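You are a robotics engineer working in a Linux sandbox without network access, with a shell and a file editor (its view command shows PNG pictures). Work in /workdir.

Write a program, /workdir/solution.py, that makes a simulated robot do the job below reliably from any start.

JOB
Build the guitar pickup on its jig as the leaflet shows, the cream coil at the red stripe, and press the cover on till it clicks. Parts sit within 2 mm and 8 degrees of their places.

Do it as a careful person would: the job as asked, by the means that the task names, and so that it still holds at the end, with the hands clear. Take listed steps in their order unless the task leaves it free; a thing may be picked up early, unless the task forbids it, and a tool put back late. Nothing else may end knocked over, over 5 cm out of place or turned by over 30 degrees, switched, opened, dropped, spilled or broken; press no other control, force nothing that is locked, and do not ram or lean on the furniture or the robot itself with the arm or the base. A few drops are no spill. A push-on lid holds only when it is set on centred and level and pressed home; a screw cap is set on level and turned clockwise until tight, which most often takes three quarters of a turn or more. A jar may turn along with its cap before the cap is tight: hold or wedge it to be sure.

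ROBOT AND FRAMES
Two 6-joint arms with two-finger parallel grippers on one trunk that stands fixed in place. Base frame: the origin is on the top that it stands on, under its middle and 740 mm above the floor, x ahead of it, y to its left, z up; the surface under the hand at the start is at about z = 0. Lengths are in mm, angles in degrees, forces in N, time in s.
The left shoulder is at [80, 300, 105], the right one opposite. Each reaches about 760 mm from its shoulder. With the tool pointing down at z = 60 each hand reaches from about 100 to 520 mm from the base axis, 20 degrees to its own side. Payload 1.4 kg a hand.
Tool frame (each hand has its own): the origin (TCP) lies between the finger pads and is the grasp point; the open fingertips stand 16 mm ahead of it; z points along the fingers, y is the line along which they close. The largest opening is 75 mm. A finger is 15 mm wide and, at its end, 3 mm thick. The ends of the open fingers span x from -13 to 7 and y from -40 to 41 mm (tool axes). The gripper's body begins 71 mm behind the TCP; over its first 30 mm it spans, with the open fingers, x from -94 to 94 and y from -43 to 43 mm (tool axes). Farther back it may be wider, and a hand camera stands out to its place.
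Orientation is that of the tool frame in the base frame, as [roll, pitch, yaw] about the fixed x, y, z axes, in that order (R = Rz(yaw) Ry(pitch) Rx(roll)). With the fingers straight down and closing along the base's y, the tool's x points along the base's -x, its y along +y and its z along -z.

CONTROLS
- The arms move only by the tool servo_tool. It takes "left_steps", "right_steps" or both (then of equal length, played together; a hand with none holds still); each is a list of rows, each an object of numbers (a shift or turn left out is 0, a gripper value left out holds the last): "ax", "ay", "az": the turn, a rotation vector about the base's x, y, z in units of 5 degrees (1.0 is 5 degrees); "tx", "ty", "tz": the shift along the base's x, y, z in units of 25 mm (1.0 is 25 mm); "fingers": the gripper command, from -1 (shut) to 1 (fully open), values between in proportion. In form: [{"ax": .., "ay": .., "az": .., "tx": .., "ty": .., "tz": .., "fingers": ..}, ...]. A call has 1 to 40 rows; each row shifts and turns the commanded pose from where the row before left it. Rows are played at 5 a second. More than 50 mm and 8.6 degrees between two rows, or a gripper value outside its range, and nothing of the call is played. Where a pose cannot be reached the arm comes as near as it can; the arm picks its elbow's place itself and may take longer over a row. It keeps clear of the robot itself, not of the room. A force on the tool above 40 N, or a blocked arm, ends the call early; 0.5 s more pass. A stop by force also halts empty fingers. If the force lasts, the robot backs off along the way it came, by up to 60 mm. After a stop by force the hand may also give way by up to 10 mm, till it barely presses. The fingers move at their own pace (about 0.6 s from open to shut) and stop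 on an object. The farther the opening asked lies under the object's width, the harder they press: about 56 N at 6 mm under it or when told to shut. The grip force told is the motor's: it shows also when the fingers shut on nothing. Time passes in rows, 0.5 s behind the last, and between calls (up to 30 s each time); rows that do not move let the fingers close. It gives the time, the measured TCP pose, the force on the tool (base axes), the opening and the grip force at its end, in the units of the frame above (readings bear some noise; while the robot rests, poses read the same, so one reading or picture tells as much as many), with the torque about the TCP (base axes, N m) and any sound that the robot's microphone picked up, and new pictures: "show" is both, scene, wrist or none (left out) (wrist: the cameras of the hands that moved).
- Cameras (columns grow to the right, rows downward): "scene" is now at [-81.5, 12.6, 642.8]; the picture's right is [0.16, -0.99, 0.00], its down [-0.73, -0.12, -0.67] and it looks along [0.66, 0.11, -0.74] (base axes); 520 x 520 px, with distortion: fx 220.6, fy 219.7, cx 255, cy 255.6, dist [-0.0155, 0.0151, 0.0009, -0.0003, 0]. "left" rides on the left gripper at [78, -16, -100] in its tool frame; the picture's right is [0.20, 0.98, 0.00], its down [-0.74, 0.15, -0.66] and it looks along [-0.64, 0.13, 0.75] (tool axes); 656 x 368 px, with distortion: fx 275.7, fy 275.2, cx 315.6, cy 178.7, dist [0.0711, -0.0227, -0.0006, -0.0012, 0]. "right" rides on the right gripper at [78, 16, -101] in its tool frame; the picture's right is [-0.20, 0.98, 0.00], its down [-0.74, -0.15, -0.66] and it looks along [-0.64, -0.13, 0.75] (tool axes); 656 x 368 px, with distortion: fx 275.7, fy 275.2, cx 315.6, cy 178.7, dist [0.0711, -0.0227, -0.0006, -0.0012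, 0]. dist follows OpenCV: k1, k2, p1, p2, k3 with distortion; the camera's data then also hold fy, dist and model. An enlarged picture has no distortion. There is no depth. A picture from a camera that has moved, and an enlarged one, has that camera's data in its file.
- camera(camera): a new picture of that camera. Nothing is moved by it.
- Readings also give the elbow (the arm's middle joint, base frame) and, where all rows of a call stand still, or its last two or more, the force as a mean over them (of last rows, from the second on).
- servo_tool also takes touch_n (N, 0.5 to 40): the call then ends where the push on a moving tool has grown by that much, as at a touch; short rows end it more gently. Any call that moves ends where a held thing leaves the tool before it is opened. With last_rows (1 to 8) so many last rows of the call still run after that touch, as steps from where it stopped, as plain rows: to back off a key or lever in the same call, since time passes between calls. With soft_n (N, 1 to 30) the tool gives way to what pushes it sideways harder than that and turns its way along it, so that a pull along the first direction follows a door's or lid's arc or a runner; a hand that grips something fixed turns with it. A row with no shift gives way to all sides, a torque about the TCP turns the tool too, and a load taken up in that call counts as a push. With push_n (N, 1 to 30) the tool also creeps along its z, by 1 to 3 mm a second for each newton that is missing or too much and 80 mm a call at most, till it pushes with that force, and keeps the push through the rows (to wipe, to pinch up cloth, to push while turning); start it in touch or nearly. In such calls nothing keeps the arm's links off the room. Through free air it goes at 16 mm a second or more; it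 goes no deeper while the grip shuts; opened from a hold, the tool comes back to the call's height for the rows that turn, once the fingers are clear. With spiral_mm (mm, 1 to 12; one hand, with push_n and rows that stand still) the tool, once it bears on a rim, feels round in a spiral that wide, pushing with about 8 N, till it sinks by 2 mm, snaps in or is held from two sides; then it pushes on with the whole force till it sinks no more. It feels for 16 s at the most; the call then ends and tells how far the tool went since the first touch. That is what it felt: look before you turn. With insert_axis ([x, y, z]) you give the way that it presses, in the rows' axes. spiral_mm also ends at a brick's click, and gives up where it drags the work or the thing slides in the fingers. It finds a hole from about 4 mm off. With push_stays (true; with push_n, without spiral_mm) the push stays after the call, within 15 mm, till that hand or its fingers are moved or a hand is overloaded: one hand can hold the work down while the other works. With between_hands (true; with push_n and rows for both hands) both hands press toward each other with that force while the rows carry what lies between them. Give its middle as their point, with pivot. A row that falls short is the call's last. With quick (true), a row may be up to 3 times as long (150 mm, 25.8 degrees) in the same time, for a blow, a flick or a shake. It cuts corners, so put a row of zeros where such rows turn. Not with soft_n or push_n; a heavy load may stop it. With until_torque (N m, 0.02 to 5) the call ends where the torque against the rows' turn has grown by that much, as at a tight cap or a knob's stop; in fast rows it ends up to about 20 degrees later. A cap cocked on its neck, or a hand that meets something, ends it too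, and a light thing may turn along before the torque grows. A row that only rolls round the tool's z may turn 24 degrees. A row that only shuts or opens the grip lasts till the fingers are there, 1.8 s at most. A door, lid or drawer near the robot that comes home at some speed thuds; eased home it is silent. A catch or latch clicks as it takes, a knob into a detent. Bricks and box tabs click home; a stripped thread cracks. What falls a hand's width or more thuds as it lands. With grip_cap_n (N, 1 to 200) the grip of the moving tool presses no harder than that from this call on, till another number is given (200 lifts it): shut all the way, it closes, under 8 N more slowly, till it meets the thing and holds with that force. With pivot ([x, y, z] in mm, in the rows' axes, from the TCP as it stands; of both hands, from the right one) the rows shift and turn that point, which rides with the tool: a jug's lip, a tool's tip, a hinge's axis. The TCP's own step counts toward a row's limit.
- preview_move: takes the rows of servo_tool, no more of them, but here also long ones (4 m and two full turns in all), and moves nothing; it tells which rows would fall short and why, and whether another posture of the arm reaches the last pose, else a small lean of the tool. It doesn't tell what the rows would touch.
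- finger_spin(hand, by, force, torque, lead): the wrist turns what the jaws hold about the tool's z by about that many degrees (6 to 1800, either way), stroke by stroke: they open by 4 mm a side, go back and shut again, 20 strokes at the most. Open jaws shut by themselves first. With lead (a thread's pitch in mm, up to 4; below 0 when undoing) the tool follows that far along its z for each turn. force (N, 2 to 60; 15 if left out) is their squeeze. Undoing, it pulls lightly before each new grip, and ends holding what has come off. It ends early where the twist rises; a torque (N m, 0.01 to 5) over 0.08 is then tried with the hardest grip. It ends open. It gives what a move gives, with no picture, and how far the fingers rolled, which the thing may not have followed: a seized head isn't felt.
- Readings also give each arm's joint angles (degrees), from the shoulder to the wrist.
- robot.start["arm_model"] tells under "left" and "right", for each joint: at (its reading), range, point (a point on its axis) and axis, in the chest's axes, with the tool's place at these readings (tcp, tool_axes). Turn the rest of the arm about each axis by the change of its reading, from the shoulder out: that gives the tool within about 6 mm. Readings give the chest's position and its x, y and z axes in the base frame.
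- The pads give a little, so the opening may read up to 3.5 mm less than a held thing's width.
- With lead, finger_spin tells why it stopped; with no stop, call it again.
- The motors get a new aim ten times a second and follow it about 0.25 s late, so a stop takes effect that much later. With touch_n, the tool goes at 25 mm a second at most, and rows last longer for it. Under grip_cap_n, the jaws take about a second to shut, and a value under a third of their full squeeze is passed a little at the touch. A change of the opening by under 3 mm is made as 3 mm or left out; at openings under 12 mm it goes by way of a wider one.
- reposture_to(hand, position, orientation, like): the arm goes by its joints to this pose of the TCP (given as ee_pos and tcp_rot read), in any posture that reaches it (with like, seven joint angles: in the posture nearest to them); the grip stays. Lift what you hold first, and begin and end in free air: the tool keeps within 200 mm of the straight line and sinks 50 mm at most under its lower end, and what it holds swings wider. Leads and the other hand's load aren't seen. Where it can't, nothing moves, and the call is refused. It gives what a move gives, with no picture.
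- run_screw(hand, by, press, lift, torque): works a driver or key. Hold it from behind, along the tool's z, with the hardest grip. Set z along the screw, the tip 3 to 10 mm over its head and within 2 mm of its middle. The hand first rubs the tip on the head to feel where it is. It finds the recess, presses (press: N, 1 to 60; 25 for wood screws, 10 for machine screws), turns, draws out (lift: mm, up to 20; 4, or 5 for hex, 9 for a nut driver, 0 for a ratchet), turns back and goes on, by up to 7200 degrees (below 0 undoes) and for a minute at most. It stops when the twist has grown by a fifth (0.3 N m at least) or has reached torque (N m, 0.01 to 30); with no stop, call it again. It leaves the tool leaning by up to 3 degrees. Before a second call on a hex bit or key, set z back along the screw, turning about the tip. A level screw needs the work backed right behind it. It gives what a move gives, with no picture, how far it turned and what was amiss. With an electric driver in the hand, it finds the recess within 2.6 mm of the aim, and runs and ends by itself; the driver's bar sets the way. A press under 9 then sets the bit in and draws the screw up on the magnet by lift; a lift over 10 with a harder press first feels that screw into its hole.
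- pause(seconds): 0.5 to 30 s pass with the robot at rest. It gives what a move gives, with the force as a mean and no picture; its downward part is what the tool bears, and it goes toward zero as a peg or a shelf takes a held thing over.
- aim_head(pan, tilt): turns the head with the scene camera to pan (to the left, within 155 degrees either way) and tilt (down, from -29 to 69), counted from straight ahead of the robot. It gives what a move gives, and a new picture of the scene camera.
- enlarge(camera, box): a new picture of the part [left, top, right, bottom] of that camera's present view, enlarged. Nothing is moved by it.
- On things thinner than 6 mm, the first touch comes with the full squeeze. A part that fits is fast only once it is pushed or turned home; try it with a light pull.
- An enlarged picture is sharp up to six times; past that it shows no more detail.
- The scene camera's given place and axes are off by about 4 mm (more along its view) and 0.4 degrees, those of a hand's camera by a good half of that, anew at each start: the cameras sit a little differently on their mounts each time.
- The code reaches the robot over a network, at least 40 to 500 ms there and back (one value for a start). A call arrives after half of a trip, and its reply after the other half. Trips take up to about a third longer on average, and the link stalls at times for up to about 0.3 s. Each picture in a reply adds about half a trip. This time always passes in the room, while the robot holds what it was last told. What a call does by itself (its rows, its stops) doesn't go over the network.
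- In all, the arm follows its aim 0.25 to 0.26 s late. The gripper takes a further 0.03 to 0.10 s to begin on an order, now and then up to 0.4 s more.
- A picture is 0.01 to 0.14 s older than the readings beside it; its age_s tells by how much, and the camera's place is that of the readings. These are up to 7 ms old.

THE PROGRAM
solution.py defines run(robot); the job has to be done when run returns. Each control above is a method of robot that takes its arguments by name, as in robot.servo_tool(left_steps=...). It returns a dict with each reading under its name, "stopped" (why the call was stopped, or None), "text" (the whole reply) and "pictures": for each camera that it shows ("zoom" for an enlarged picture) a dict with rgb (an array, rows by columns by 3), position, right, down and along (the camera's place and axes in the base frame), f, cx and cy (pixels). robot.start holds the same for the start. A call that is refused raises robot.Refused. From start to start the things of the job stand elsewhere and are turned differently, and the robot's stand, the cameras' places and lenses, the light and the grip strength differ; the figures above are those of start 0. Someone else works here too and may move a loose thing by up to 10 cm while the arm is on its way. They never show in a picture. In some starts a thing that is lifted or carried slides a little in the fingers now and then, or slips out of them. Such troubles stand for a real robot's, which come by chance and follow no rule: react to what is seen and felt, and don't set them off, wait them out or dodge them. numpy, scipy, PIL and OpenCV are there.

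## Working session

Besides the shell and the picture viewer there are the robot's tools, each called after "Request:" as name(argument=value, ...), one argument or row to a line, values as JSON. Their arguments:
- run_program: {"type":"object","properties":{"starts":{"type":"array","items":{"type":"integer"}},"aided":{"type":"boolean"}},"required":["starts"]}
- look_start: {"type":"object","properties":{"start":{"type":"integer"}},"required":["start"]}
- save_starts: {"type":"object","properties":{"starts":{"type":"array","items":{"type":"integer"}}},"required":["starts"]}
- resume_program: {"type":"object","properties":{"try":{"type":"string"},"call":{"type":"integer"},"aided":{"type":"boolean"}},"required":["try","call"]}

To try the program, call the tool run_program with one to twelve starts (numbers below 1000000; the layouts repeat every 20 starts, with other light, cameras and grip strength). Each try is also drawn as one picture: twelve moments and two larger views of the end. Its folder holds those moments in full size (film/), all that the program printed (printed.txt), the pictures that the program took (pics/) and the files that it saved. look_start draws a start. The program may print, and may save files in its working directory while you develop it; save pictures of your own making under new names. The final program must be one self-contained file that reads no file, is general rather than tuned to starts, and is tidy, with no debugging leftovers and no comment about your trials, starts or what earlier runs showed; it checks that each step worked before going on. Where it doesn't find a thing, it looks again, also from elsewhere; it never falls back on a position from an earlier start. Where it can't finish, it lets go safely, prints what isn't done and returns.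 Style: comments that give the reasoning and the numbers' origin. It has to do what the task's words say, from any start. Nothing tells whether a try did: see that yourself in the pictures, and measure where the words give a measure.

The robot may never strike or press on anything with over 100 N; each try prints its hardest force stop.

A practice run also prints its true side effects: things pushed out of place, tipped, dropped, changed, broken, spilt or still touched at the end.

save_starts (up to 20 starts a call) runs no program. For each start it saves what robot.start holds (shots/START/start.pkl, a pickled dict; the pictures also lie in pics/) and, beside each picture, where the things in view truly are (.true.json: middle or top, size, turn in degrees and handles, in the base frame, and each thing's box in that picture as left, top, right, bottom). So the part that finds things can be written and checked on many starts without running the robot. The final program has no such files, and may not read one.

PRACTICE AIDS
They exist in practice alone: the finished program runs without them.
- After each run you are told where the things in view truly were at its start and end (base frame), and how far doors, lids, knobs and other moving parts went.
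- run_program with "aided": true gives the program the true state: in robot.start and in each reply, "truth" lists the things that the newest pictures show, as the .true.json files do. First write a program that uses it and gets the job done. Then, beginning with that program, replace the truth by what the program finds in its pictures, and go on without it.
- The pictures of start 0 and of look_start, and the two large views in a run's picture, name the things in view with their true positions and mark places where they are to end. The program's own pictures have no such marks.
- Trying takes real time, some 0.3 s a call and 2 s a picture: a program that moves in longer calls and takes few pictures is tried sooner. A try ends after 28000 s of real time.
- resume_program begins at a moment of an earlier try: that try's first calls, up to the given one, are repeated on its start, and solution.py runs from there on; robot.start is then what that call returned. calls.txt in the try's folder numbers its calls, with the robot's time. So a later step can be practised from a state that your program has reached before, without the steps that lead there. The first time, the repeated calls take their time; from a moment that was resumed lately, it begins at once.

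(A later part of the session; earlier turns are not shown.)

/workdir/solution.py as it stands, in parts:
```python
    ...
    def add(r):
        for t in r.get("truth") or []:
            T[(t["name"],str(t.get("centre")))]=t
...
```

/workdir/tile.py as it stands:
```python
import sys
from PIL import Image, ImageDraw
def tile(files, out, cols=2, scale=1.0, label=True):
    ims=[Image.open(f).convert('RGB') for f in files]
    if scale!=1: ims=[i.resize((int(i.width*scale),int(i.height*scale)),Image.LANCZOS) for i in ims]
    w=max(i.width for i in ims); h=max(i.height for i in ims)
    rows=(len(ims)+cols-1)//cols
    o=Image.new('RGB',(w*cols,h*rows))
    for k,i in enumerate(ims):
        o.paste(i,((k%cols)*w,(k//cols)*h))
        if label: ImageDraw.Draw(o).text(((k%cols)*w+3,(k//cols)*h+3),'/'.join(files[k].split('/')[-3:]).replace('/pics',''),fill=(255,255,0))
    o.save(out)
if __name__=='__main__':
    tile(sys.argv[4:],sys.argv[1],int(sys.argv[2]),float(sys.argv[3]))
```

Request:
run_program(
  starts=[10,11,12,13,14,15,16,17,18,19],
  aided=true,
)

```text
start 10: the program ran to its end; ended at 4 s after 9 calls; force stops 0; side effects: none; picture: runs/004_start10/film.png
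truly, at the start (base frame, mm): pickup baseplate middle [350.0, 129.0, 29.0], turned -90.0 degrees; bar magnet middle [350.0, 44.0, 23.0], turned -90.0 degrees; maple spacer middle [300.0, 44.0, 23.0], turned -90.0 degrees; maple spacer middle [255.0, 44.0, 23.0], turned -90.0 degrees; cream coil bobbin middle [236.0, 187.0, 17.0], turned 119.0 degrees; black coil bobbin middle [410.0, 76.0, 9.0], turned 98.0 degrees; silver pole piece middle [334.0, -392.0, 21.0], turned 11.0 degrees; silver pole piece middle [389.0, -429.0, 9.0], turned -151.0 degrees; gold pole piece middle [336.0, -361.0, 21.0], turned -7.0 degrees; open pickup cover middle [385.0, -343.0, 22.0], turned -73.0 degrees; red mini plug middle [374.0, 282.0, 5.0], turned 90.0 degrees; red mini plug middle [374.0, 318.0, 5.0], turned 90.0 degrees; red mini plug middle [374.0, 248.0, 5.0], turned 90.0 degrees; red harness lead middle [449.0, 300.0, 2.0]; red mini plug middle [374.0, 352.0, 5.0], turned 90.0 degrees; red harness lead middle [449.0, 230.0, 2.0]
truly, at the end (base frame, mm): pickup baseplate middle [350.0, 129.0, 29.0], turned -90.0 degrees; bar magnet middle [350.0, 44.0, 23.0], turned -90.0 degrees; maple spacer middle [300.0, 44.0, 23.0], turned -90.0 degrees; maple spacer middle [255.0, 44.0, 23.0], turned -90.0 degrees; cream coil bobbin middle [236.0, 187.0, 17.0], turned 119.0 degrees; black coil bobbin middle [410.0, 76.0, 9.0], turned 98.0 degrees; silver pole piece middle [334.0, -392.0, 21.0], turned 11.0 degrees; silver pole piece middle [389.0, -429.0, 9.0], turned -151.0 degrees; gold pole piece middle [336.0, -361.0, 21.0], turned -7.0 degrees; open pickup cover middle [385.0, -343.0, 22.0], turned -73.0 degrees; red mini plug middle [374.0, 282.0, 5.0], turned 90.0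 degrees; red mini plug middle [374.0, 318.0, 5.0], turned 90.0 degrees; red mini plug middle [374.0, 248.0, 5.0], turned 90.0 degrees; red harness lead middle [449.0, 300.0, 2.0]; red mini plug middle [374.0, 352.0, 5.0], turned 90.0 degrees; red harness lead middle [449.0, 230.0, 2.0]

start 11: the program ran to its end; ended at 6 s after 9 calls; force stops 0; side effects: none; picture: runs/004_start11/film.png
truly, at the start (base frame, mm): pickup baseplate middle [353.0, 223.0, 29.0], turned -83.0 degrees; bar magnet middle [363.0, 139.0, 23.0], turned -83.0 degrees; maple spacer middle [313.0, 133.0, 23.0], turned -83.0 degrees; maple spacer middle [269.0, 128.0, 23.0], turned -83.0 degrees; cream coil bobbin middle [257.0, 276.0, 15.0], turned 106.0 degrees; black coil bobbin middle [302.0, 279.0, 16.0], turned 98.0 degrees; silver pole piece middle [393.0, -189.0, 9.0], turned -73.0 degrees; silver pole piece middle [363.0, -329.0, 9.0], turned -38.0 degrees; gold pole piece middle [400.0, -287.0, 2.0], turned -90.0 degrees; gold pole piece middle [400.0, -263.0, 2.0], turned -90.0 degrees; open pickup cover middle [353.0, -225.0, 22.0], turned -90.0 degrees; red mini plug middle [374.0, 312.0, 5.0], turned 90.0 degrees; red mini plug middle [374.0, 348.0, 5.0], turned 90.0 degrees; red harness lead middle [449.0, 330.0, 2.0]; blue mini plug middle [374.0, -352.0, 5.0], turned 90.0 degrees; red mini plug middle [374.0, 382.0, 5.0], turned 90.0 degrees
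truly, at the end (base frame, mm): pickup baseplate middle [353.0, 223.0, 29.0], turned -83.0 degrees; bar magnet middle [363.0, 139.0, 23.0], turned -83.0 degrees; maple spacer middle [313.0, 133.0, 23.0], turned -83.0 degrees; maple spacer middle [269.0, 128.0, 23.0], turned -83.0 degrees; cream coil bobbin middle [257.0, 276.0, 15.0], turned 106.0 degrees; black coil bobbin middle [302.0, 279.0, 16.0], turned 98.0 degrees; silver pole piece middle [393.0, -189.0, 9.0], turned -73.0 degrees; silver pole piece middle [363.0, -329.0, 9.0], turned -38.0 degrees; gold pole piece middle [342.0, -161.0, 21.0], turned -126.0 degrees; gold pole piece middle [400.0, -287.0, 2.0], turned -90.0 degrees; gold pole piece middle [400.0, -263.0, 2.0], turned -90.0 degrees; open pickup cover middle [353.0, -225.0, 22.0], turned -90.0 degrees; red mini plug middle [374.0, 312.0, 5.0], turned 90.0 degrees; red mini plug middle [374.0, 348.0, 5.0], turned 90.0 degrees; red harness lead middle [449.0, 330.0, 2.0]; blue mini plug middle [374.0, -352.0, 5.0], turned 90.0 degrees

start 12: the program ran to its end; ended at 5 s after 9 calls; force stops 0; side effects: none; picture: runs/004_start12/film.png
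truly, at the start (base frame, mm): pickup baseplate middle [352.0, 328.0, 29.0], turned -89.0 degrees; bar magnet middle [354.0, 243.0, 23.0], turned -89.0 degrees; maple spacer middle [304.0, 241.0, 23.0], turned -89.0 degrees; maple spacer middle [259.0, 240.0, 23.0], turned -89.0 degrees; cream coil bobbin middle [230.0, 343.0, 18.0], turned 37.0 degrees; black coil bobbin middle [299.0, 326.0, 18.0], turned -89.0 degrees; gold pole piece middle [382.0, -212.0, 21.0], turned -150.0 degrees; open pickup cover middle [350.0, -83.0, 22.0], turned -27.0 degrees; blue mini plug middle [374.0, -288.0, 5.0], turned 90.0 degrees; blue mini plug middle [374.0, -322.0, 5.0], turned 90.0 degrees; blue mini plug middle [374.0, -252.0, 5.0], turned 90.0 degrees; blue harness lead middle [449.0, -270.0, 2.0]; blue mini plug middle [374.0, -358.0, 5.0], turned 90.0 degrees; coil parts board middle [308.0, 286.0, 14.0], turned -89.0 degrees; blue harness lead middle [449.0, -340.0, 2.0]; blue mini plug middle [374.0, -392.0, 5.0], turned 90.0 degrees
truly, at the end (base frame, mm): pickup baseplate middle [352.0, 328.0, 29.0], turned -89.0 degrees; bar magnet middle [354.0, 243.0, 23.0], turned -89.0 degrees; maple spacer middle [304.0, 241.0, 23.0], turned -89.0 degrees; maple spacer middle [259.0, 240.0, 23.0], turned -89.0 degrees; cream coil bobbin middle [230.0, 343.0, 18.0], turned 37.0 degrees; black coil bobbin middle [299.0, 326.0, 18.0], turned -89.0 degrees; gold pole piece middle [385.0, -25.0, 9.0], turned -77.0 degrees; gold pole piece middle [360.0, -32.0, 21.0], turned -42.0 degrees; gold pole piece middle [382.0, -212.0, 21.0], turned -150.0 degrees; gold pole piece middle [338.0, -22.0, 9.0], turned -52.0 degrees; open pickup cover middle [350.0, -83.0, 22.0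], turned -27.0 degrees; blue mini plug middle [374.0, -288.0, 5.0], turned 90.0 degrees; blue mini plug middle [374.0, -322.0, 5.0], turned 90.0 degrees; blue mini plug middle [374.0, -252.0, 5.0], turned 90.0 degrees; blue harness lead middle [449.0, -270.0, 2.0]; blue mini plug middle [374.0, -358.0, 5.0], turned 90.0 degrees

start 13: the program ran to its end; ended at 4 s after 9 calls; force stops 0; side effects: none; picture: runs/004_start13/film.png
truly, at the start (base frame, mm): pickup baseplate middle [360.0, 307.0, 29.0], turned -101.0 degrees; bar magnet middle [345.0, 223.0, 23.0], turned -101.0 degrees; maple spacer middle [296.0, 232.0, 23.0], turned -101.0 degrees; maple spacer middle [252.0, 240.0, 23.0], turned -101.0 degrees; cream coil bobbin middle [221.0, 339.0, 14.0], turned 29.0 degrees; black coil bobbin middle [311.0, 382.0, 15.0], turned -69.0 degrees; silver pole piece middle [353.0, -226.0, 9.0], turned -4.0 degrees; silver pole piece middle [394.0, -215.0, 9.0], turned 157.0 degrees; gold pole piece middle [400.0, -83.0, 9.0], turned -151.0 degrees; open pickup cover middle [353.0, -125.0, 22.0], turned -90.0 degrees; blue mini plug middle [374.0, -288.0, 5.0], turned 90.0 degrees; blue mini plug middle [374.0, -322.0, 5.0], turned 90.0 degrees; blue mini plug middle [374.0, -252.0, 5.0], turned 90.0 degrees; blue harness lead middle [449.0, -270.0, 2.0]; blue mini plug middle [374.0, -358.0, 5.0], turned 90.0 degrees; coil parts board middle [309.0, 276.0, 14.0], turned -101.0 degrees
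truly, at the end (base frame, mm): pickup baseplate middle [360.0, 307.0, 29.0], turned -101.0 degrees; bar magnet middle [345.0, 223.0, 23.0], turned -101.0 degrees; maple spacer middle [296.0, 232.0, 23.0], turned -101.0 degrees; maple spacer middle [252.0, 240.0, 23.0], turned -101.0 degrees; cream coil bobbin middle [221.0, 339.0, 14.0], turned 29.0 degrees; black coil bobbin middle [311.0, 382.0, 15.0], turned -69.0 degrees; silver pole piece middle [317.0, -60.0, 21.0], turned 30.0 degrees; silver pole piece middle [353.0, -226.0, 9.0], turned -4.0 degrees; silver pole piece middle [394.0, -215.0, 9.0], turned 157.0 degrees; gold pole piece middle [349.0, -33.0, 21.0], turned -137.0 degrees; gold pole piece middle [394.0, -25.0, 9.0], turned 23.0 degrees; gold pole piece middle [400.0, -83.0, 9.0], turned -151.0 degrees; open pickup cover middle [353.0, -125.0, 22.0], turned -90.0 degrees; blue mini plug middle [374.0, -288.0, 5.0], turned 90.0 degrees; blue mini plug middle [374.0, -322.0, 5.0], turned 90.0 degrees; blue mini plug middle [374.0, -252.0, 5.0], turned 90.0 degrees

start 14: the program ran to its end; ended at 2 s after 9 calls; force stops 0; side effects: none; picture: runs/004_start14/film.png
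truly, at the start (base frame, mm): pickup baseplate middle [350.0, 225.0, 29.0], turned -90.0 degrees; bar magnet middle [350.0, 140.0, 23.0], turned -90.0 degrees; maple spacer middle [300.0, 140.0, 23.0], turned -90.0 degrees; maple spacer middle [255.0, 140.0, 23.0], turned -90.0 degrees; cream coil bobbin middle [233.0, 274.0, 18.0], turned -45.0 degrees; black coil bobbin middle [297.0, 225.0, 18.0], turned -90.0 degrees; silver pole piece middle [385.0, -202.0, 21.0], turned 108.0 degrees; silver pole piece middle [400.0, -286.0, 2.0], turned -102.0 degrees; silver pole piece middle [372.0, -139.0, 21.0], turned 98.0 degrees; silver pole piece middle [390.0, -116.0, 9.0], turned 113.0 degrees; silver pole piece middle [394.0, -142.0, 9.0], turned 108.0 degrees; gold pole piece middle [392.0, -323.0, 9.0], turned -109.0 degrees; gold pole piece middle [389.0, -166.0, 21.0], turned 173.0 degrees; open pickup cover middle [338.0, -308.0, 22.0], turned -102.0 degrees; red mini plug middle [374.0, 312.0, 5.0], turned 90.0 degrees; red mini plug middle [374.0, 348.0, 5.0], turned 90.0 degrees
truly, at the end (base frame, mm): pickup baseplate middle [350.0, 225.0, 29.0], turned -90.0 degrees; bar magnet middle [350.0, 140.0, 23.0], turned -90.0 degrees; maple spacer middle [300.0, 140.0, 23.0], turned -90.0 degrees; maple spacer middle [255.0, 140.0, 23.0], turned -90.0 degrees; cream coil bobbin middle [233.0, 274.0, 18.0], turned -45.0 degrees; black coil bobbin middle [297.0, 225.0, 18.0], turned -90.0 degrees; silver pole piece middle [385.0, -202.0, 21.0], turned 108.0 degrees; silver pole piece middle [400.0, -286.0, 2.0], turned -102.0 degrees; silver pole piece middle [372.0, -139.0, 21.0], turned 98.0 degrees; silver pole piece middle [390.0, -116.0, 9.0],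 turned 113.0 degrees; silver pole piece middle [394.0, -142.0, 9.0], turned 108.0 degrees; gold pole piece middle [392.0, -323.0, 9.0], turned -109.0 degrees; gold pole piece middle [389.0, -166.0, 21.0], turned 173.0 degrees; gold pole piece middle [321.0, -174.0, 21.0], turned 60.0 degrees; gold pole piece middle [326.0, -144.0, 21.0], turned -126.0 degrees; open pickup cover middle [338.0, -308.0, 22.0], turned -102.0 degrees

start 15: the program ran to its end; ended at 4 s after 9 calls; force stops 0; side effects: none; picture: runs/004_start15/film.png
truly, at the start (base frame, mm): pickup baseplate middle [350.0, 225.0, 29.0], turned -90.0 degrees; bar magnet middle [350.0, 140.0, 23.0], turned -90.0 degrees; maple spacer middle [300.0, 140.0, 23.0], turned -90.0 degrees; maple spacer middle [255.0, 140.0, 23.0], turned -90.0 degrees; cream coil bobbin middle [254.0, 267.0, 18.0], turned 105.0 degrees; black coil bobbin middle [406.0, 70.0, 6.0], turned -142.0 degrees; silver pole piece middle [374.0, -257.0, 21.0], turned 105.0 degrees; gold pole piece middle [361.0, -236.0, 21.0], turned 5.0 degrees; gold pole piece middle [344.0, -280.0, 21.0], turned 145.0 degrees; open pickup cover middle [367.0, -169.0, 22.0], turned -49.0 degrees; red mini plug middle [374.0, 312.0, 5.0], turned 90.0 degrees; red mini plug middle [374.0, 348.0, 5.0], turned 90.0 degrees; red harness lead middle [449.0, 330.0, 2.0]; blue mini plug middle [374.0, -352.0, 5.0], turned 90.0 degrees; red mini plug middle [374.0, 382.0, 5.0], turned 90.0 degrees; blue harness lead middle [449.0, -370.0, 2.0]
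truly, at the end (base frame, mm): pickup baseplate middle [350.0, 225.0, 29.0], turned -90.0 degrees; bar magnet middle [350.0, 140.0, 23.0], turned -90.0 degrees; maple spacer middle [300.0, 140.0, 23.0], turned -90.0 degrees; maple spacer middle [255.0, 140.0, 23.0], turned -90.0 degrees; cream coil bobbin middle [254.0, 267.0, 18.0], turned 105.0 degrees; black coil bobbin middle [406.0, 70.0, 6.0], turned -142.0 degrees; silver pole piece middle [374.0, -257.0, 21.0], turned 105.0 degrees; gold pole piece middle [361.0, -236.0, 21.0], turned 5.0 degrees; gold pole piece middle [344.0, -280.0, 21.0], turned 145.0 degrees; open pickup cover middle [367.0, -169.0, 22.0], turned -49.0 degrees; red mini plug middle [374.0, 312.0, 5.0], turned 90.0 degrees; red mini plug middle [374.0, 348.0, 5.0], turned 90.0 degrees; red harness lead middle [449.0, 330.0, 2.0]; blue mini plug middle [374.0, -352.0, 5.0], turned 90.0 degrees; red mini plug middle [374.0, 382.0, 5.0], turned 90.0 degrees; blue harness lead middle [449.0, -370.0, 2.0]

start 16: the program ran to its end; ended at 6 s after 9 calls; force stops 0; side effects: none; picture: runs/004_start16/film.png
truly, at the start (base frame, mm): pickup baseplate middle [312.0, 172.0, 29.0], turned -94.0 degrees; bar magnet middle [306.0, 87.0, 23.0], turned -94.0 degrees; maple spacer middle [256.0, 91.0, 23.0], turned -94.0 degrees; maple spacer middle [211.0, 95.0, 23.0], turned -94.0 degrees; cream coil bobbin middle [218.0, 179.0, 18.0], turned -94.0 degrees; black coil bobbin middle [167.0, 193.0, 9.0], turned -79.0 degrees; open pickup cover middle [330.0, -369.0, 21.0], turned 133.0 degrees; red harness lead middle [399.0, 280.0, 2.0]; red harness lead middle [399.0, 350.0, 2.0]; red mini plug middle [324.0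, 298.0, 5.0], turned 90.0 degrees; red mini plug middle [324.0, 262.0, 5.0], turned 90.0 degrees; red mini plug middle [324.0, 332.0, 5.0], turned 90.0 degrees; red mini plug middle [324.0, 368.0, 5.0], turned 90.0 degrees; red harness lead middle [399.0, 420.0, 2.0]; red mini plug middle [324.0, 402.0, 5.0], turned 90.0 degrees; blue harness lead middle [399.0, -420.0, 2.0]
truly, at the end (base frame, mm): pickup baseplate middle [312.0, 172.0, 29.0], turned -94.0 degrees; bar magnet middle [306.0, 87.0, 23.0], turned -94.0 degrees; maple spacer middle [256.0, 91.0, 23.0], turned -94.0 degrees; maple spacer middle [211.0, 95.0, 23.0], turned -94.0 degrees; cream coil bobbin middle [218.0, 179.0, 18.0], turned -94.0 degrees; black coil bobbin middle [167.0, 193.0, 9.0], turned -79.0 degrees; open pickup cover middle [330.0, -369.0, 21.0], turned 133.0 degrees; red harness lead middle [399.0, 280.0, 2.0]; red harness lead middle [399.0, 350.0, 2.0]; red mini plug middle [324.0, 298.0, 5.0], turned 90.0 degrees; red mini plug middle [324.0, 262.0, 5.0], turned 90.0 degrees; red mini plug middle [324.0, 332.0, 5.0], turned 90.0 degrees; red mini plug middle [324.0, 368.0, 5.0], turned 90.0 degrees; red harness lead middle [399.0, 420.0, 2.0]; red mini plug middle [324.0, 402.0, 5.0], turned 90.0 degrees; blue harness lead middle [399.0, -420.0, 2.0]

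start 17: the program ran to its end; ended at 2 s after 9 calls; force stops 0; side effects: none; picture: runs/004_start17/film.png
truly, at the start (base frame, mm): pickup baseplate middle [300.0, 175.0, 29.0], turned -90.0 degrees; bar magnet middle [300.0, 90.0, 23.0], turned -90.0 degrees; maple spacer middle [250.0, 90.0, 23.0], turned -90.0 degrees; maple spacer middle [205.0, 90.0, 23.0], turned -90.0 degrees; cream coil bobbin middle [229.0, 177.0, 18.0], turned -21.0 degrees; black coil bobbin middle [150.0, 180.0, 9.0], turned -83.0 degrees; silver pole piece middle [343.0, -334.0, 9.0], turned 114.0 degrees; silver pole piece middle [341.0, -376.0, 9.0], turned -168.0 degrees; gold pole piece middle [344.0, -304.0, 9.0], turned 70.0 degrees; gold pole piece middle [350.0, -235.0, 9.0], turned 22.0 degrees; open pickup cover middle [303.0, -275.0, 22.0], turned -90.0 degrees; red harness lead middle [399.0, 280.0, 2.0]; red harness lead middle [399.0, 350.0, 2.0]; red mini plug middle [324.0, 298.0, 5.0], turned 90.0 degrees; red mini plug middle [324.0, 262.0, 5.0], turned 90.0 degrees; red mini plug middle [324.0, 332.0, 5.0], turned 90.0 degrees
truly, at the end (base frame, mm): pickup baseplate middle [300.0, 175.0, 29.0], turned -90.0 degrees; bar magnet middle [300.0, 90.0, 23.0], turned -90.0 degrees; maple spacer middle [250.0, 90.0, 23.0], turned -90.0 degrees; maple spacer middle [205.0, 90.0, 23.0], turned -90.0 degrees; cream coil bobbin middle [229.0, 177.0, 18.0], turned -21.0 degrees; black coil bobbin middle [150.0, 180.0, 9.0], turned -83.0 degrees; silver pole piece middle [343.0, -334.0, 9.0], turned 114.0 degrees; silver pole piece middle [341.0, -376.0, 9.0], turned -168.0 degrees; gold pole piece middle [344.0, -304.0, 9.0], turned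 70.0 degrees; gold pole piece middle [350.0, -235.0, 9.0], turned 22.0 degrees; open pickup cover middle [303.0, -275.0, 22.0], turned -90.0 degrees; red harness lead middle [399.0, 280.0, 2.0]; red harness lead middle [399.0, 350.0, 2.0]; red mini plug middle [324.0, 298.0, 5.0], turned 90.0 degrees; red mini plug middle [324.0, 262.0, 5.0], turned 90.0 degrees; red mini plug middle [324.0, 332.0, 5.0], turned 90.0 degrees

start 18: the program ran to its end; ended at 3 s after 9 calls; force stops 0; side effects: none; picture: runs/004_start18/film.png
truly, at the start (base frame, mm): pickup baseplate middle [361.0, 221.0, 29.0], turned -93.0 degrees; bar magnet middle [356.0, 136.0, 23.0], turned -93.0 degrees; maple spacer middle [306.0, 139.0, 23.0], turned -93.0 degrees; maple spacer middle [261.0, 142.0, 23.0], turned -93.0 degrees; cream coil bobbin middle [238.0, 292.0, 15.0], turned 89.0 degrees; black coil bobbin middle [210.0, 86.0, 6.0], turned 92.0 degrees; silver pole piece middle [380.0, -142.0, 21.0], turned 161.0 degrees; silver pole piece middle [353.0, -275.0, 21.0], turned 33.0 degrees; silver pole piece middle [388.0, -331.0, 9.0], turned 129.0 degrees; gold pole piece middle [364.0, -306.0, 21.0], turned 6.0 degrees; open pickup cover middle [404.0, -177.0, 18.0], turned 179.0 degrees; red mini plug middle [374.0, 312.0, 5.0], turned 90.0 degrees; red mini plug middle [374.0, 348.0, 5.0], turned 90.0 degrees; red harness lead middle [449.0, 330.0, 2.0]; blue mini plug middle [374.0, -352.0, 5.0], turned 90.0 degrees; red mini plug middle [374.0, 382.0, 5.0], turned 90.0 degrees
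truly, at the end (base frame, mm): pickup baseplate middle [361.0, 221.0, 29.0], turned -93.0 degrees; bar magnet middle [356.0, 136.0, 23.0], turned -93.0 degrees; maple spacer middle [306.0, 139.0, 23.0], turned -93.0 degrees; maple spacer middle [261.0, 142.0, 23.0], turned -93.0 degrees; cream coil bobbin middle [238.0, 292.0, 15.0], turned 89.0 degrees; black coil bobbin middle [210.0, 86.0, 6.0], turned 92.0 degrees; silver pole piece middle [380.0, -142.0, 21.0], turned 161.0 degrees; silver pole piece middle [353.0, -275.0, 21.0], turned 33.0 degrees; silver pole piece middle [388.0, -331.0, 9.0], turned 129.0 degrees; gold pole piece middle [341.0, -123.0, 9.0], turned -135.0 degrees; gold pole piece middle [364.0, -306.0, 21.0], turned 6.0 degrees; open pickup cover middle [404.0, -177.0, 18.0], turned 179.0 degrees; red mini plug middle [374.0, 312.0, 5.0], turned 90.0 degrees; red mini plug middle [374.0, 348.0, 5.0], turned 90.0 degrees; red harness lead middle [449.0, 330.0, 2.0]; blue mini plug middle [374.0, -352.0, 5.0], turned 90.0 degrees

start 19: the program ran to its end; ended at 7 s after 9 calls; force stops 0; side effects: none; picture: runs/004_start19/film.png
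truly, at the start (base frame, mm): pickup baseplate middle [350.0, 125.0, 29.0], turned -90.0 degrees; bar magnet middle [350.0, 40.0, 23.0], turned -90.0 degrees; maple spacer middle [300.0, 40.0, 23.0], turned -90.0 degrees; maple spacer middle [255.0, 40.0, 23.0], turned -90.0 degrees; cream coil bobbin middle [224.0, 146.0, 18.0], turned -124.0 degrees; black coil bobbin middle [414.0, 100.0, 9.0], turned -99.0 degrees; silver pole piece middle [377.0, -244.0, 21.0], turned 124.0 degrees; silver pole piece middle [343.0, -313.0, 21.0], turned -139.0 degrees; gold pole piece middle [348.0, -239.0, 21.0], turned 152.0 degrees; gold pole piece middle [379.0, -273.0, 21.0], turned -131.0 degrees; gold pole piece middle [366.0, -304.0, 21.0], turned 21.0 degrees; gold pole piece middle [399.0, -244.0, 9.0], turned 77.0 degrees; open pickup cover middle [352.0, -404.0, 22.0], turned -39.0 degrees; red mini plug middle [374.0, 282.0, 5.0], turned 90.0 degrees; red mini plug middle [374.0, 318.0, 5.0], turned 90.0 degrees; red mini plug middle [374.0, 248.0, 5.0], turned 90.0 degrees
truly, at the end (base frame, mm): pickup baseplate middle [350.0, 125.0, 29.0], turned -90.0 degrees; bar magnet middle [350.0, 40.0, 23.0], turned -90.0 degrees; maple spacer middle [300.0, 40.0, 23.0], turned -90.0 degrees; maple spacer middle [255.0, 40.0, 23.0], turned -90.0 degrees; cream coil bobbin middle [224.0, 146.0, 18.0], turned -124.0 degrees; black coil bobbin middle [414.0, 100.0, 9.0], turned -99.0 degrees; silver pole piece middle [377.0, -244.0, 21.0], turned 124.0 degrees; silver pole piece middle [343.0, -313.0, 21.0], turned -139.0 degrees; gold pole piece middle [348.0, -239.0, 21.0], turned 152.0 degrees; gold pole piece middle [379.0, -273.0, 21.0], turned -131.0 degrees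; gold pole piece middle [366.0, -304.0, 21.0], turned 21.0 degrees; gold pole piece middle [399.0, -244.0, 9.0], turned 77.0 degrees; open pickup cover middle [352.0, -404.0, 22.0], turned -39.0 degrees; red mini plug middle [374.0, 282.0, 5.0], turned 90.0 degrees; red mini plug middle [374.0, 318.0, 5.0], turned 90.0 degrees; red mini plug middle [374.0, 248.0, 5.0], turned 90.0 degrees
```

```bash
cd /workdir; python3 - <<'EOF'
import json,glob,collections
for s in range(20):
    d=glob.glob(f'runs/00[34]_start{s}')[0]
    T=json.load(open(d+'/truth.json'))
    n=collections.Counter(t['name'] for t in T)
    out=[]
    for t in T:
        if 'pole piece' in t['name'] and t['tilt']==0: continue
        if any(k in t['name'] for k in('plug','lead','baseplate','magnet','spacer','tray','coil parts')): continue
        out.append(f"{t['name'].split()[0]}{'P' if 'pole piece' in t['name'] else ''} {[int(x) for x in t['centre']]} y{t['yaw']:.0f} t{t['tilt']}")
    print(s,n['silver pole piece'],n['gold pole piece'],'; '.join(out))
    if s==0:
        seen=set()
        for t in T:
            if t['name'] not in seen and 'plug' not in t['name'] and 'lead' not in t['name']: print('   ',t); seen.add(t['name'])
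EOF
python3 tile.py pics/t.png 4 0.9 $(for s in 1 2 3 4 5 6 7 8 9; do echo runs/003_start$s/pics/004_zoom.png; done; for s in 10 11 13; do echo runs/004_start$s/pics/004_zoom.png; done)
```

```text
0 6 6 cream [230, 359, 18] y-18 t0; black [400, 349, 6] y-90 t0; open [374, -106, 22] y-91 t0; silverP [319, -144, 14] y107 t90
    {'name': 'pickup baseplate', 'centre': [350.0, 325.0, 29.0], 'size': [86.0, 36.0, 21.0], 'yaw': -90.0, 'tilt': 0, 'foot_top_z': [18.0, 40.0]}
    {'name': 'bar magnet', 'centre': [350.0, 240.0, 23.0], 'size': [58.0, 12.0, 6.0], 'yaw': -90.0, 'tilt': 0, 'foot_top_z': [20.0, 26.0]}
    {'name': 'maple spacer', 'centre': [300.0, 240.0, 23.0], 'size': [56.0, 4.0, 6.0], 'yaw': -90.0, 'tilt': 0, 'foot_top_z': [20.0, 26.0]}
    {'name': 'cream coil bobbin', 'centre': [230.0, 359.0, 18.0], 'size': [67.0, 17.0, 11.0], 'yaw': -18.0, 'tilt': 0, 'foot_top_z': [12.0, 23.0]}
    {'name': 'black coil bobbin', 'centre': [400.0, 349.0, 6.0], 'size': [67.0, 17.0, 11.0], 'yaw': -90.0, 'tilt': 0, 'foot_top_z': [0.0, 11.0]}
    {'name': 'gold pole piece', 'centre': [397.0, -208.0, 9.0], 'size': [5.0, 5.0, 18.0], 'yaw': -20.0, 'tilt': 0, 'foot_top_z': [0.0, 18.0]}
    {'name': 'open pickup cover', 'centre': [374.0, -106.0, 22.0], 'size': [71.0, 39.0, 20.0], 'yaw': -91.0, 'tilt': 0, 'foot_top_z': [12.0, 32.0]}
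    {'name': 'coil parts board', 'centre': [305.0, 285.0, 14.0], 'size': [190.0, 170.0, 28.0], 'yaw': -90.0, 'tilt': 0, 'foot_top_z': [0.0, 28.0]}
    {'name': 'silver pole piece', 'centre': [309.0, -40.0, 21.0], 'size': [5.0, 5.0, 18.0], 'yaw': -37.0, 'tilt': 0, 'foot_top_z': [12.0, 30.0]}
1 4 4 cream [222, 152, 18] y107 t0; black [404, 96, 14] y-169 t15; open [400, -217, 20] y40 t15
2 6 6 cream [234, 338, 18] y-55 t0; black [154, 326, 9] y-97 t90; open [354, -143, 19] y148 t13; silverP [180, -20, 2] y-179 t90
3 5 3 cream [388, 22, 6] y17 t180; black [196, 125, 9] y87 t90; open [363, -340, 22] y25 t0
4 6 6 cream [276, 127, 6] y-162 t0; black [268, 311, 18] y-11 t0; open [387, -230, 22] y-147 t0; silverP [359, -69, 2] y180 t90
5 3 3 cream [208, 105, 18] y151 t0; black [351, 134, 6] y86 t0; open [312, -360, 22] y80 t0
6 5 4 cream [204, 115, 6] y-72 t0; black [297, 125, 18] y-90 t0; silverP [394, -233, 9] y-163 t27; silverP [364, -220, 2] y0 t90; open [334, -314, 22] y76 t0; goldP [323, -220, 2] y-1 t90
7 4 6 cream [400, 113, 6] y-86 t0; black [235, 230, 18] y-16 t0; open [353, -225, 22] y-90 t0
8 6 6 cream [391, 187, 12] y102 t23; black [313, 367, 18] y77 t0; open [379, -178, 22] y78 t0
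9 6 6 cream [404, 222, 14] y-143 t17; black [202, 216, 6] y-73 t0; open [344, -201, 22] y125 t0
10 3 1 cream [236, 187, 17] y119 t23; black [410, 76, 9] y98 t90; open [385, -343, 22] y-73 t0
11 5 5 cream [257, 276, 15] y106 t18; black [302, 279, 16] y98 t19; goldP [400, -287, 2] y-90 t90; goldP [400, -263, 2] y-90 t90; open [353, -225, 22] y-90 t0; goldP [199, -252, 2] y104 t90
12 6 6 cream [230, 343, 18] y37 t0; black [299, 326, 18] y-89 t0; open [350, -83, 22] y-27 t0
13 6 6 cream [221, 339, 14] y29 t17; black [311, 382, 15] y-69 t18; open [353, -125, 22] y-90 t0; goldP [280, -20, 2] y0 t90
14 6 5 cream [233, 274, 18] y-45 t0; black [297, 225, 18] y-90 t0; silverP [400, -286, 2] y-102 t90; open [338, -308, 22] y-102 t0
15 5 5 cream [254, 267, 18] y105 t0; black [406, 70, 6] y-142 t0; open [367, -169, 22] y-49 t0; silverP [246, -121, 2] y-180 t90
16 5 5 cream [218, 179, 18] y-94 t0; black [167, 193, 9] y-79 t90; open [330, -369, 21] y133 t4; silverP [249, -171, 2] y-180 t90; silverP [304, -170, 2] y-179 t90
17 4 3 cream [229, 177, 18] y-21 t0; black [150, 180, 9] y-83 t90; open [303, -275, 22] y-90 t0
18 5 4 cream [238, 292, 15] y89 t17; black [210, 86, 6] y92 t0; open [404, -177, 18] y179 t14; goldP [258, -120, 2] y-1 t90
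19 3 5 cream [224, 146, 18] y-124 t0; black [414, 100, 9] y-99 t90; open [352, -404, 22] y-39 t0; goldP [237, -213, 2] y-164 t90
```

View /workdir/pics/t.png

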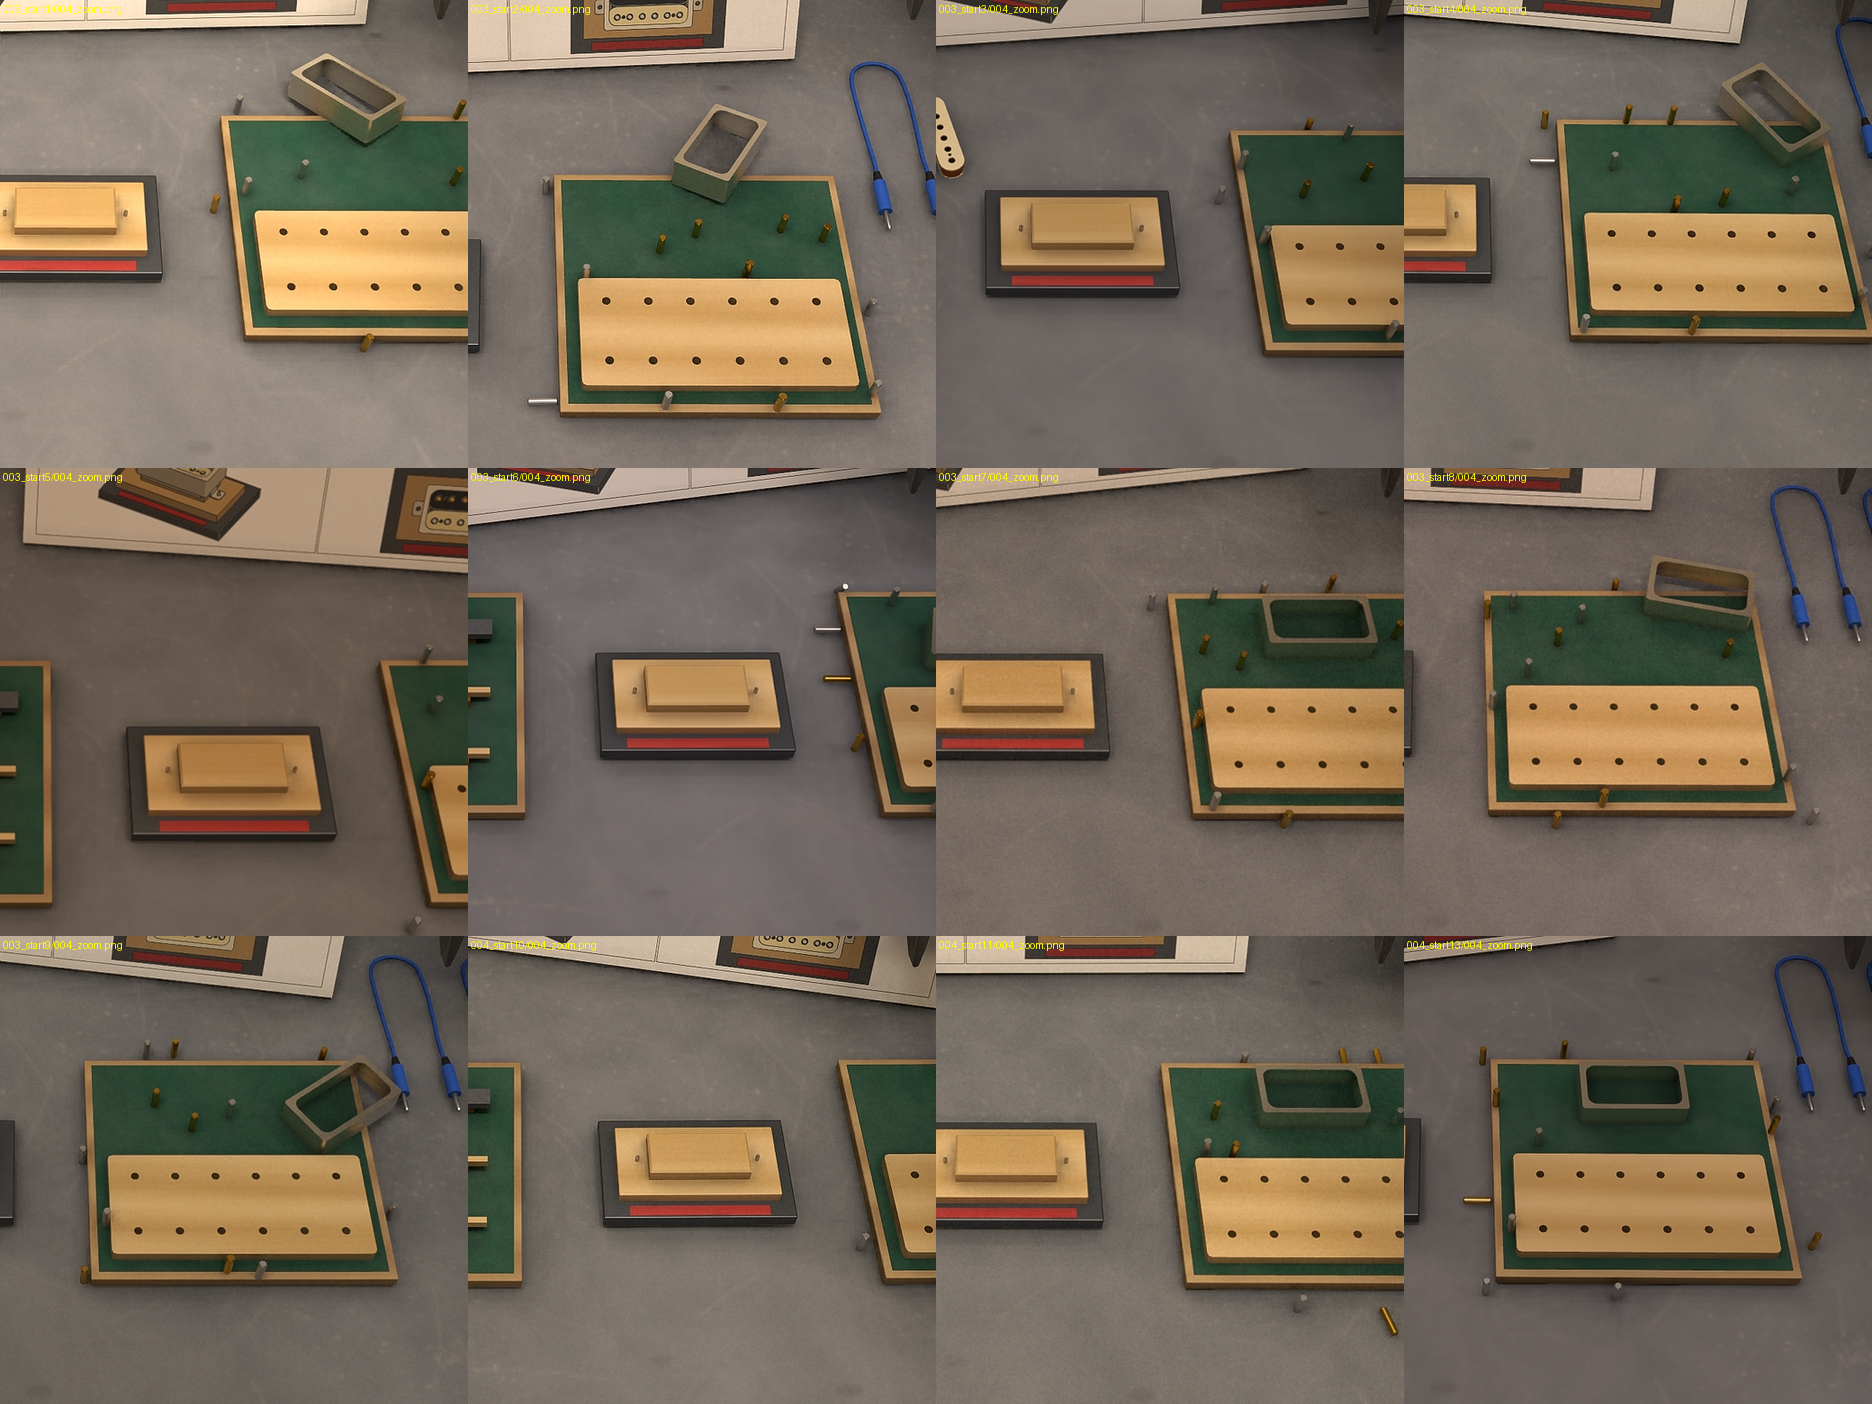

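```bash
cd /workdir
cat > solution.py <<'EOF'
import json, time, os, sys, pickle, numpy as np
from scipy.spatial.transform import Rotation as Rot
LOG=[]
def R_of(r,h): return Rot.from_euler("xyz",r[h+"_tcp_rot"],degrees=True)
class A:
    def __init__(s,robot,h):
        s.robot=robot;s.h=h;s.p=np.array(robot.start[h+"_ee_pos"],float);s.R=R_of(robot.start,h)
    def go(s,p,R,fingers=None,speed=25,hold=2,**kw):
        d=np.array(p,float)-s.p; w=(R*s.R.inv()).as_rotvec(degrees=True)
        n=int(max(1,np.ceil(np.linalg.norm(d)/speed),np.ceil(np.linalg.norm(w)/6)))
        row=dict(tx=d[0]/25/n,ty=d[1]/25/n,tz=d[2]/25/n,ax=w[0]/5/n,ay=w[1]/5/n,az=w[2]/5/n)
        if fingers is not None: row["fingers"]=fingers
        t=time.time()
        r=s.robot.servo_tool(**{s.h+"_steps":[row]*n+[{}]*hold},**kw)
        s.p=np.array(p,float);s.R=R
        print(s.h,"cmd",np.round(p,1),"got",r[s.h+"_ee_pos"],"roterr",np.round((R_of(r,s.h)*R.inv()).as_rotvec(degrees=True),1),"F",r[s.h+"_force"],r["stopped"],"t",r["t"],"real %.2f"%(time.time()-t))
        LOG.append(r)
        return r
def down(yaw): return Rot.from_euler("xyz",[180,0,180+yaw],degrees=True)
def run(robot):
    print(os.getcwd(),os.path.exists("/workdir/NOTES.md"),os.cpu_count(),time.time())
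    L=A(robot,"left"); Rr=A(robot,"right")
    def pic(c,box=None):
        t=time.time()
        r=robot.camera(camera=c) if box is None else robot.enlarge(camera=c,box=box)
        print("pic",c,box,"real %.2f"%(time.time()-t)); LOG.append(r); return r
    pic("scene",[355,195,435,275])
    r=L.go([350,325,80],down(0),show="wrist"); print(r["text"])
    pic("left",[216,0,416,150])
    L.go([375,325,70],down(0),show="wrist")
    pic("left",[216,30,416,180])
    L.go([350,300,70],down(-90),show="wrist")
    pic("left",[216,30,416,180])
    L.go([320,80,80],down(-90),show="both")
    pic("left",[166,0,466,200])
    pic("scene",[200,220,300,320])
    L.go([320,80,80],down(0),show="both")
    pic("left",[166,0,466,200])
    pic("scene",[200,220,300,320])
    for dx in (0.5,0.5,0.5,0.5,1,1,1,-1,-1,-1,-1,-1): L.go(L.p+[dx,0,0],L.R)
    for dx in (0.5,0.5,0.5,0.5,1,1,1,-1,-1,-1,-1,-1): L.go(L.p+[0,dx,0],L.R)
    for dx in (0.5,0.5,0.5,0.5,1,1,1,-1,-1,-1,-1,-1): L.go(L.p+[0,0,dx],L.R)
    pickle.dump(LOG,open("log.pkl","wb"))
    print(time.time())
EOF
```

```text
(no output)
```

Request:
run_program(
  starts=[0],
)

```text
start 0: the program ran to its end; ended at 61 s after 49 calls; force stops 0; side effects: none; picture: runs/005_start0/film.png
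truly, at the start (base frame, mm): pickup baseplate middle [350.0, 325.0, 29.0], turned -90.0 degrees; bar magnet middle [350.0, 240.0, 23.0], turned -90.0 degrees; maple spacer middle [300.0, 240.0, 23.0], turned -90.0 degrees; maple spacer middle [255.0, 240.0, 23.0], turned -90.0 degrees; cream coil bobbin middle [230.0, 359.0, 18.0], turned -18.0 degrees; black coil bobbin middle [400.0, 349.0, 6.0], turned -90.0 degrees; gold pole piece middle [397.0, -208.0, 9.0], turned -20.0 degrees; open pickup cover middle [374.0, -106.0, 22.0], turned -91.0 degrees; blue mini plug middle [374.0, -288.0, 5.0], turned 90.0 degrees; blue mini plug middle [374.0, -322.0, 5.0], turned 90.0 degrees; blue mini plug middle [374.0, -252.0, 5.0], turned 90.0 degrees; blue harness lead middle [449.0, -270.0, 2.0]; blue mini plug middle [374.0, -358.0, 5.0], turned 90.0 degrees; blue harness lead middle [449.0, -340.0, 2.0]; coil parts board middle [305.0, 285.0, 14.0], turned -90.0 degrees; blue mini plug middle [374.0, -392.0, 5.0], turned 90.0 degrees
truly, at the end (base frame, mm): pickup baseplate middle [350.0, 325.0, 29.0], turned -90.0 degrees; bar magnet middle [350.0, 240.0, 23.0], turned -90.0 degrees; maple spacer middle [300.0, 240.0, 23.0], turned -90.0 degrees; maple spacer middle [255.0, 240.0, 23.0], turned -90.0 degrees; black coil bobbin middle [400.0, 349.0, 6.0], turned -90.0 degrees; silver pole piece middle [309.0, -40.0, 21.0], turned -37.0 degrees; gold pole piece middle [223.0, -45.0, 21.0], turned 30.0 degrees; gold pole piece middle [272.0, -18.0, 9.0], turned 63.0 degrees; gold pole piece middle [397.0, -208.0, 9.0], turned -20.0 degrees; open pickup cover middle [374.0, -106.0, 22.0], turned -91.0 degrees; pickup jig middle [300.0, 80.0, 16.0], turned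 -90.0 degrees; blue mini plug middle [374.0, -288.0, 5.0], turned 90.0 degrees; blue mini plug middle [374.0, -322.0, 5.0], turned 90.0 degrees; blue mini plug middle [374.0, -252.0, 5.0], turned 90.0 degrees; blue harness lead middle [449.0, -270.0, 2.0]; blue mini plug middle [374.0, -358.0, 5.0], turned 90.0 degrees
 1.1 -0.5] F [4.1, -2.6, 1.1] None t 34.7 real 0.91
left cmd [320.  82.  80.] got [319.1, 79.6, 76.1] roterr [ 0.1  1.1 -0.4] F [3.7, -4.3, 1.3] None t 35.9 real 0.61
left cmd [320.  83.  80.] got [318.2, 80.2, 74.8] roterr [ 0.3  1.3 -0.4] F [4.4, -4.9, 1.2] None t 37.1 real 0.64
left cmd [320.  84.  80.] got [318.0, 80.6, 74.5] roterr [ 0.3  1.3 -0.4] F [4.3, -3.8, 0.8] None t 38.4 real 0.61
left cmd [320.  85.  80.] got [318.3, 81.4, 75.6] roterr [ 0.2  1.2 -0.3] F [4.2, -3.5, 0.5] None t 39.6 real 0.59
left cmd [320.  84.  80.] got [318.2, 81.5, 75.4] roterr [ 0.2  1.2 -0.3] F [3.0, -3.4, 0.7] None t 40.8 real 0.85
left cmd [320.  83.  80.] got [318.1, 81.5, 75.4] roterr [ 0.2  1.2 -0.3] F [3.4, -2.5, 0.6] None t 42.1 real 0.55
left cmd [320.  82.  80.] got [318.1, 81.1, 75.4] roterr [ 0.2  1.2 -0.3] F [3.3, -2.3, 1.1] None t 43.3 real 0.56
left cmd [320.  81.  80.] got [317.6, 80.5, 75.3] roterr [ 0.2  1.2 -0.4] F [1.7, -1.7, 0.3] None t 44.5 real 0.56
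left cmd [320.  80.  80.] got [317.3, 80.3, 75.3] roterr [ 0.2  1.2 -0.4] F [0.7, -0.5, 0.3] None t 45.7 real 0.55
left cmd [320.   80.   80.5] got [317.2, 80.2, 75.4] roterr [ 0.2  1.2 -0.4] F [0.3, 0.3, -0.9] None t 47.0 real 0.88
left cmd [320.  80.  81.] got [317.2, 80.1, 75.5] roterr [ 0.2  1.2 -0.4] F [-0.2, -0.3, -1.2] None t 48.2 real 0.59
left cmd [320.   80.   81.5] got [317.2, 80.3, 75.6] roterr [ 0.2  1.2 -0.4] F [-0.8, -0.5, -1.9] None t 49.4 real 0.57
left cmd [320.  80.  82.] got [317.3, 80.3, 75.7] roterr [ 0.2  1.2 -0.4] F [0.0, 0.6, -0.7] None t 50.6 real 0.62
left cmd [320.  80.  83.] got [317.1, 80.2, 75.8] roterr [ 0.2  1.2 -0.4] F [-0.1, 0.0, -2.4] None t 51.9 real 0.64
left cmd [320.  80.  84.] got [317.4, 80.3, 76.0] roterr [ 0.2  1.2 -0.3] F [0.5, 0.1, -1.6] None t 53.1 real 0.87
left cmd [320.  80.  85.] got [316.9, 81.1, 76.5] roterr [ 0.3  1.3 -0.3] F [-0.4, 0.6, -2.5] None t 54.3 real 0.60
left cmd [320.  80.  84.] got [316.9, 80.8, 76.6] roterr [ 0.3  1.3 -0.4] F [0.0, 0.2, -1.6] None t 55.6 real 0.61
left cmd [320.  80.  83.] got [317.2, 80.8, 76.7] roterr [ 0.2  1.2 -0.3] F [1.9, -0.8, -0.9] None t 56.8 real 0.62
left cmd [320.  80.  82.] got [317.4, 80.8, 76.7] roterr [ 0.2  1.2 -0.3] F [1.2, -0.6, -0.9] None t 58.0 real 0.62
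left cmd [320.  80.  81.] got [317.8, 80.5, 76.5] roterr [ 0.2  1.1 -0.3] F [1.1, -0.9, 0.7] None t 59.2 real 0.84
left cmd [320.  80.  80.] got [317.9, 80.4, 76.4] roterr [ 0.2  1.1 -0.3] F [1.6, -0.8, 0.2] None t 60.5 real 0.57
1798099701.2696893
```

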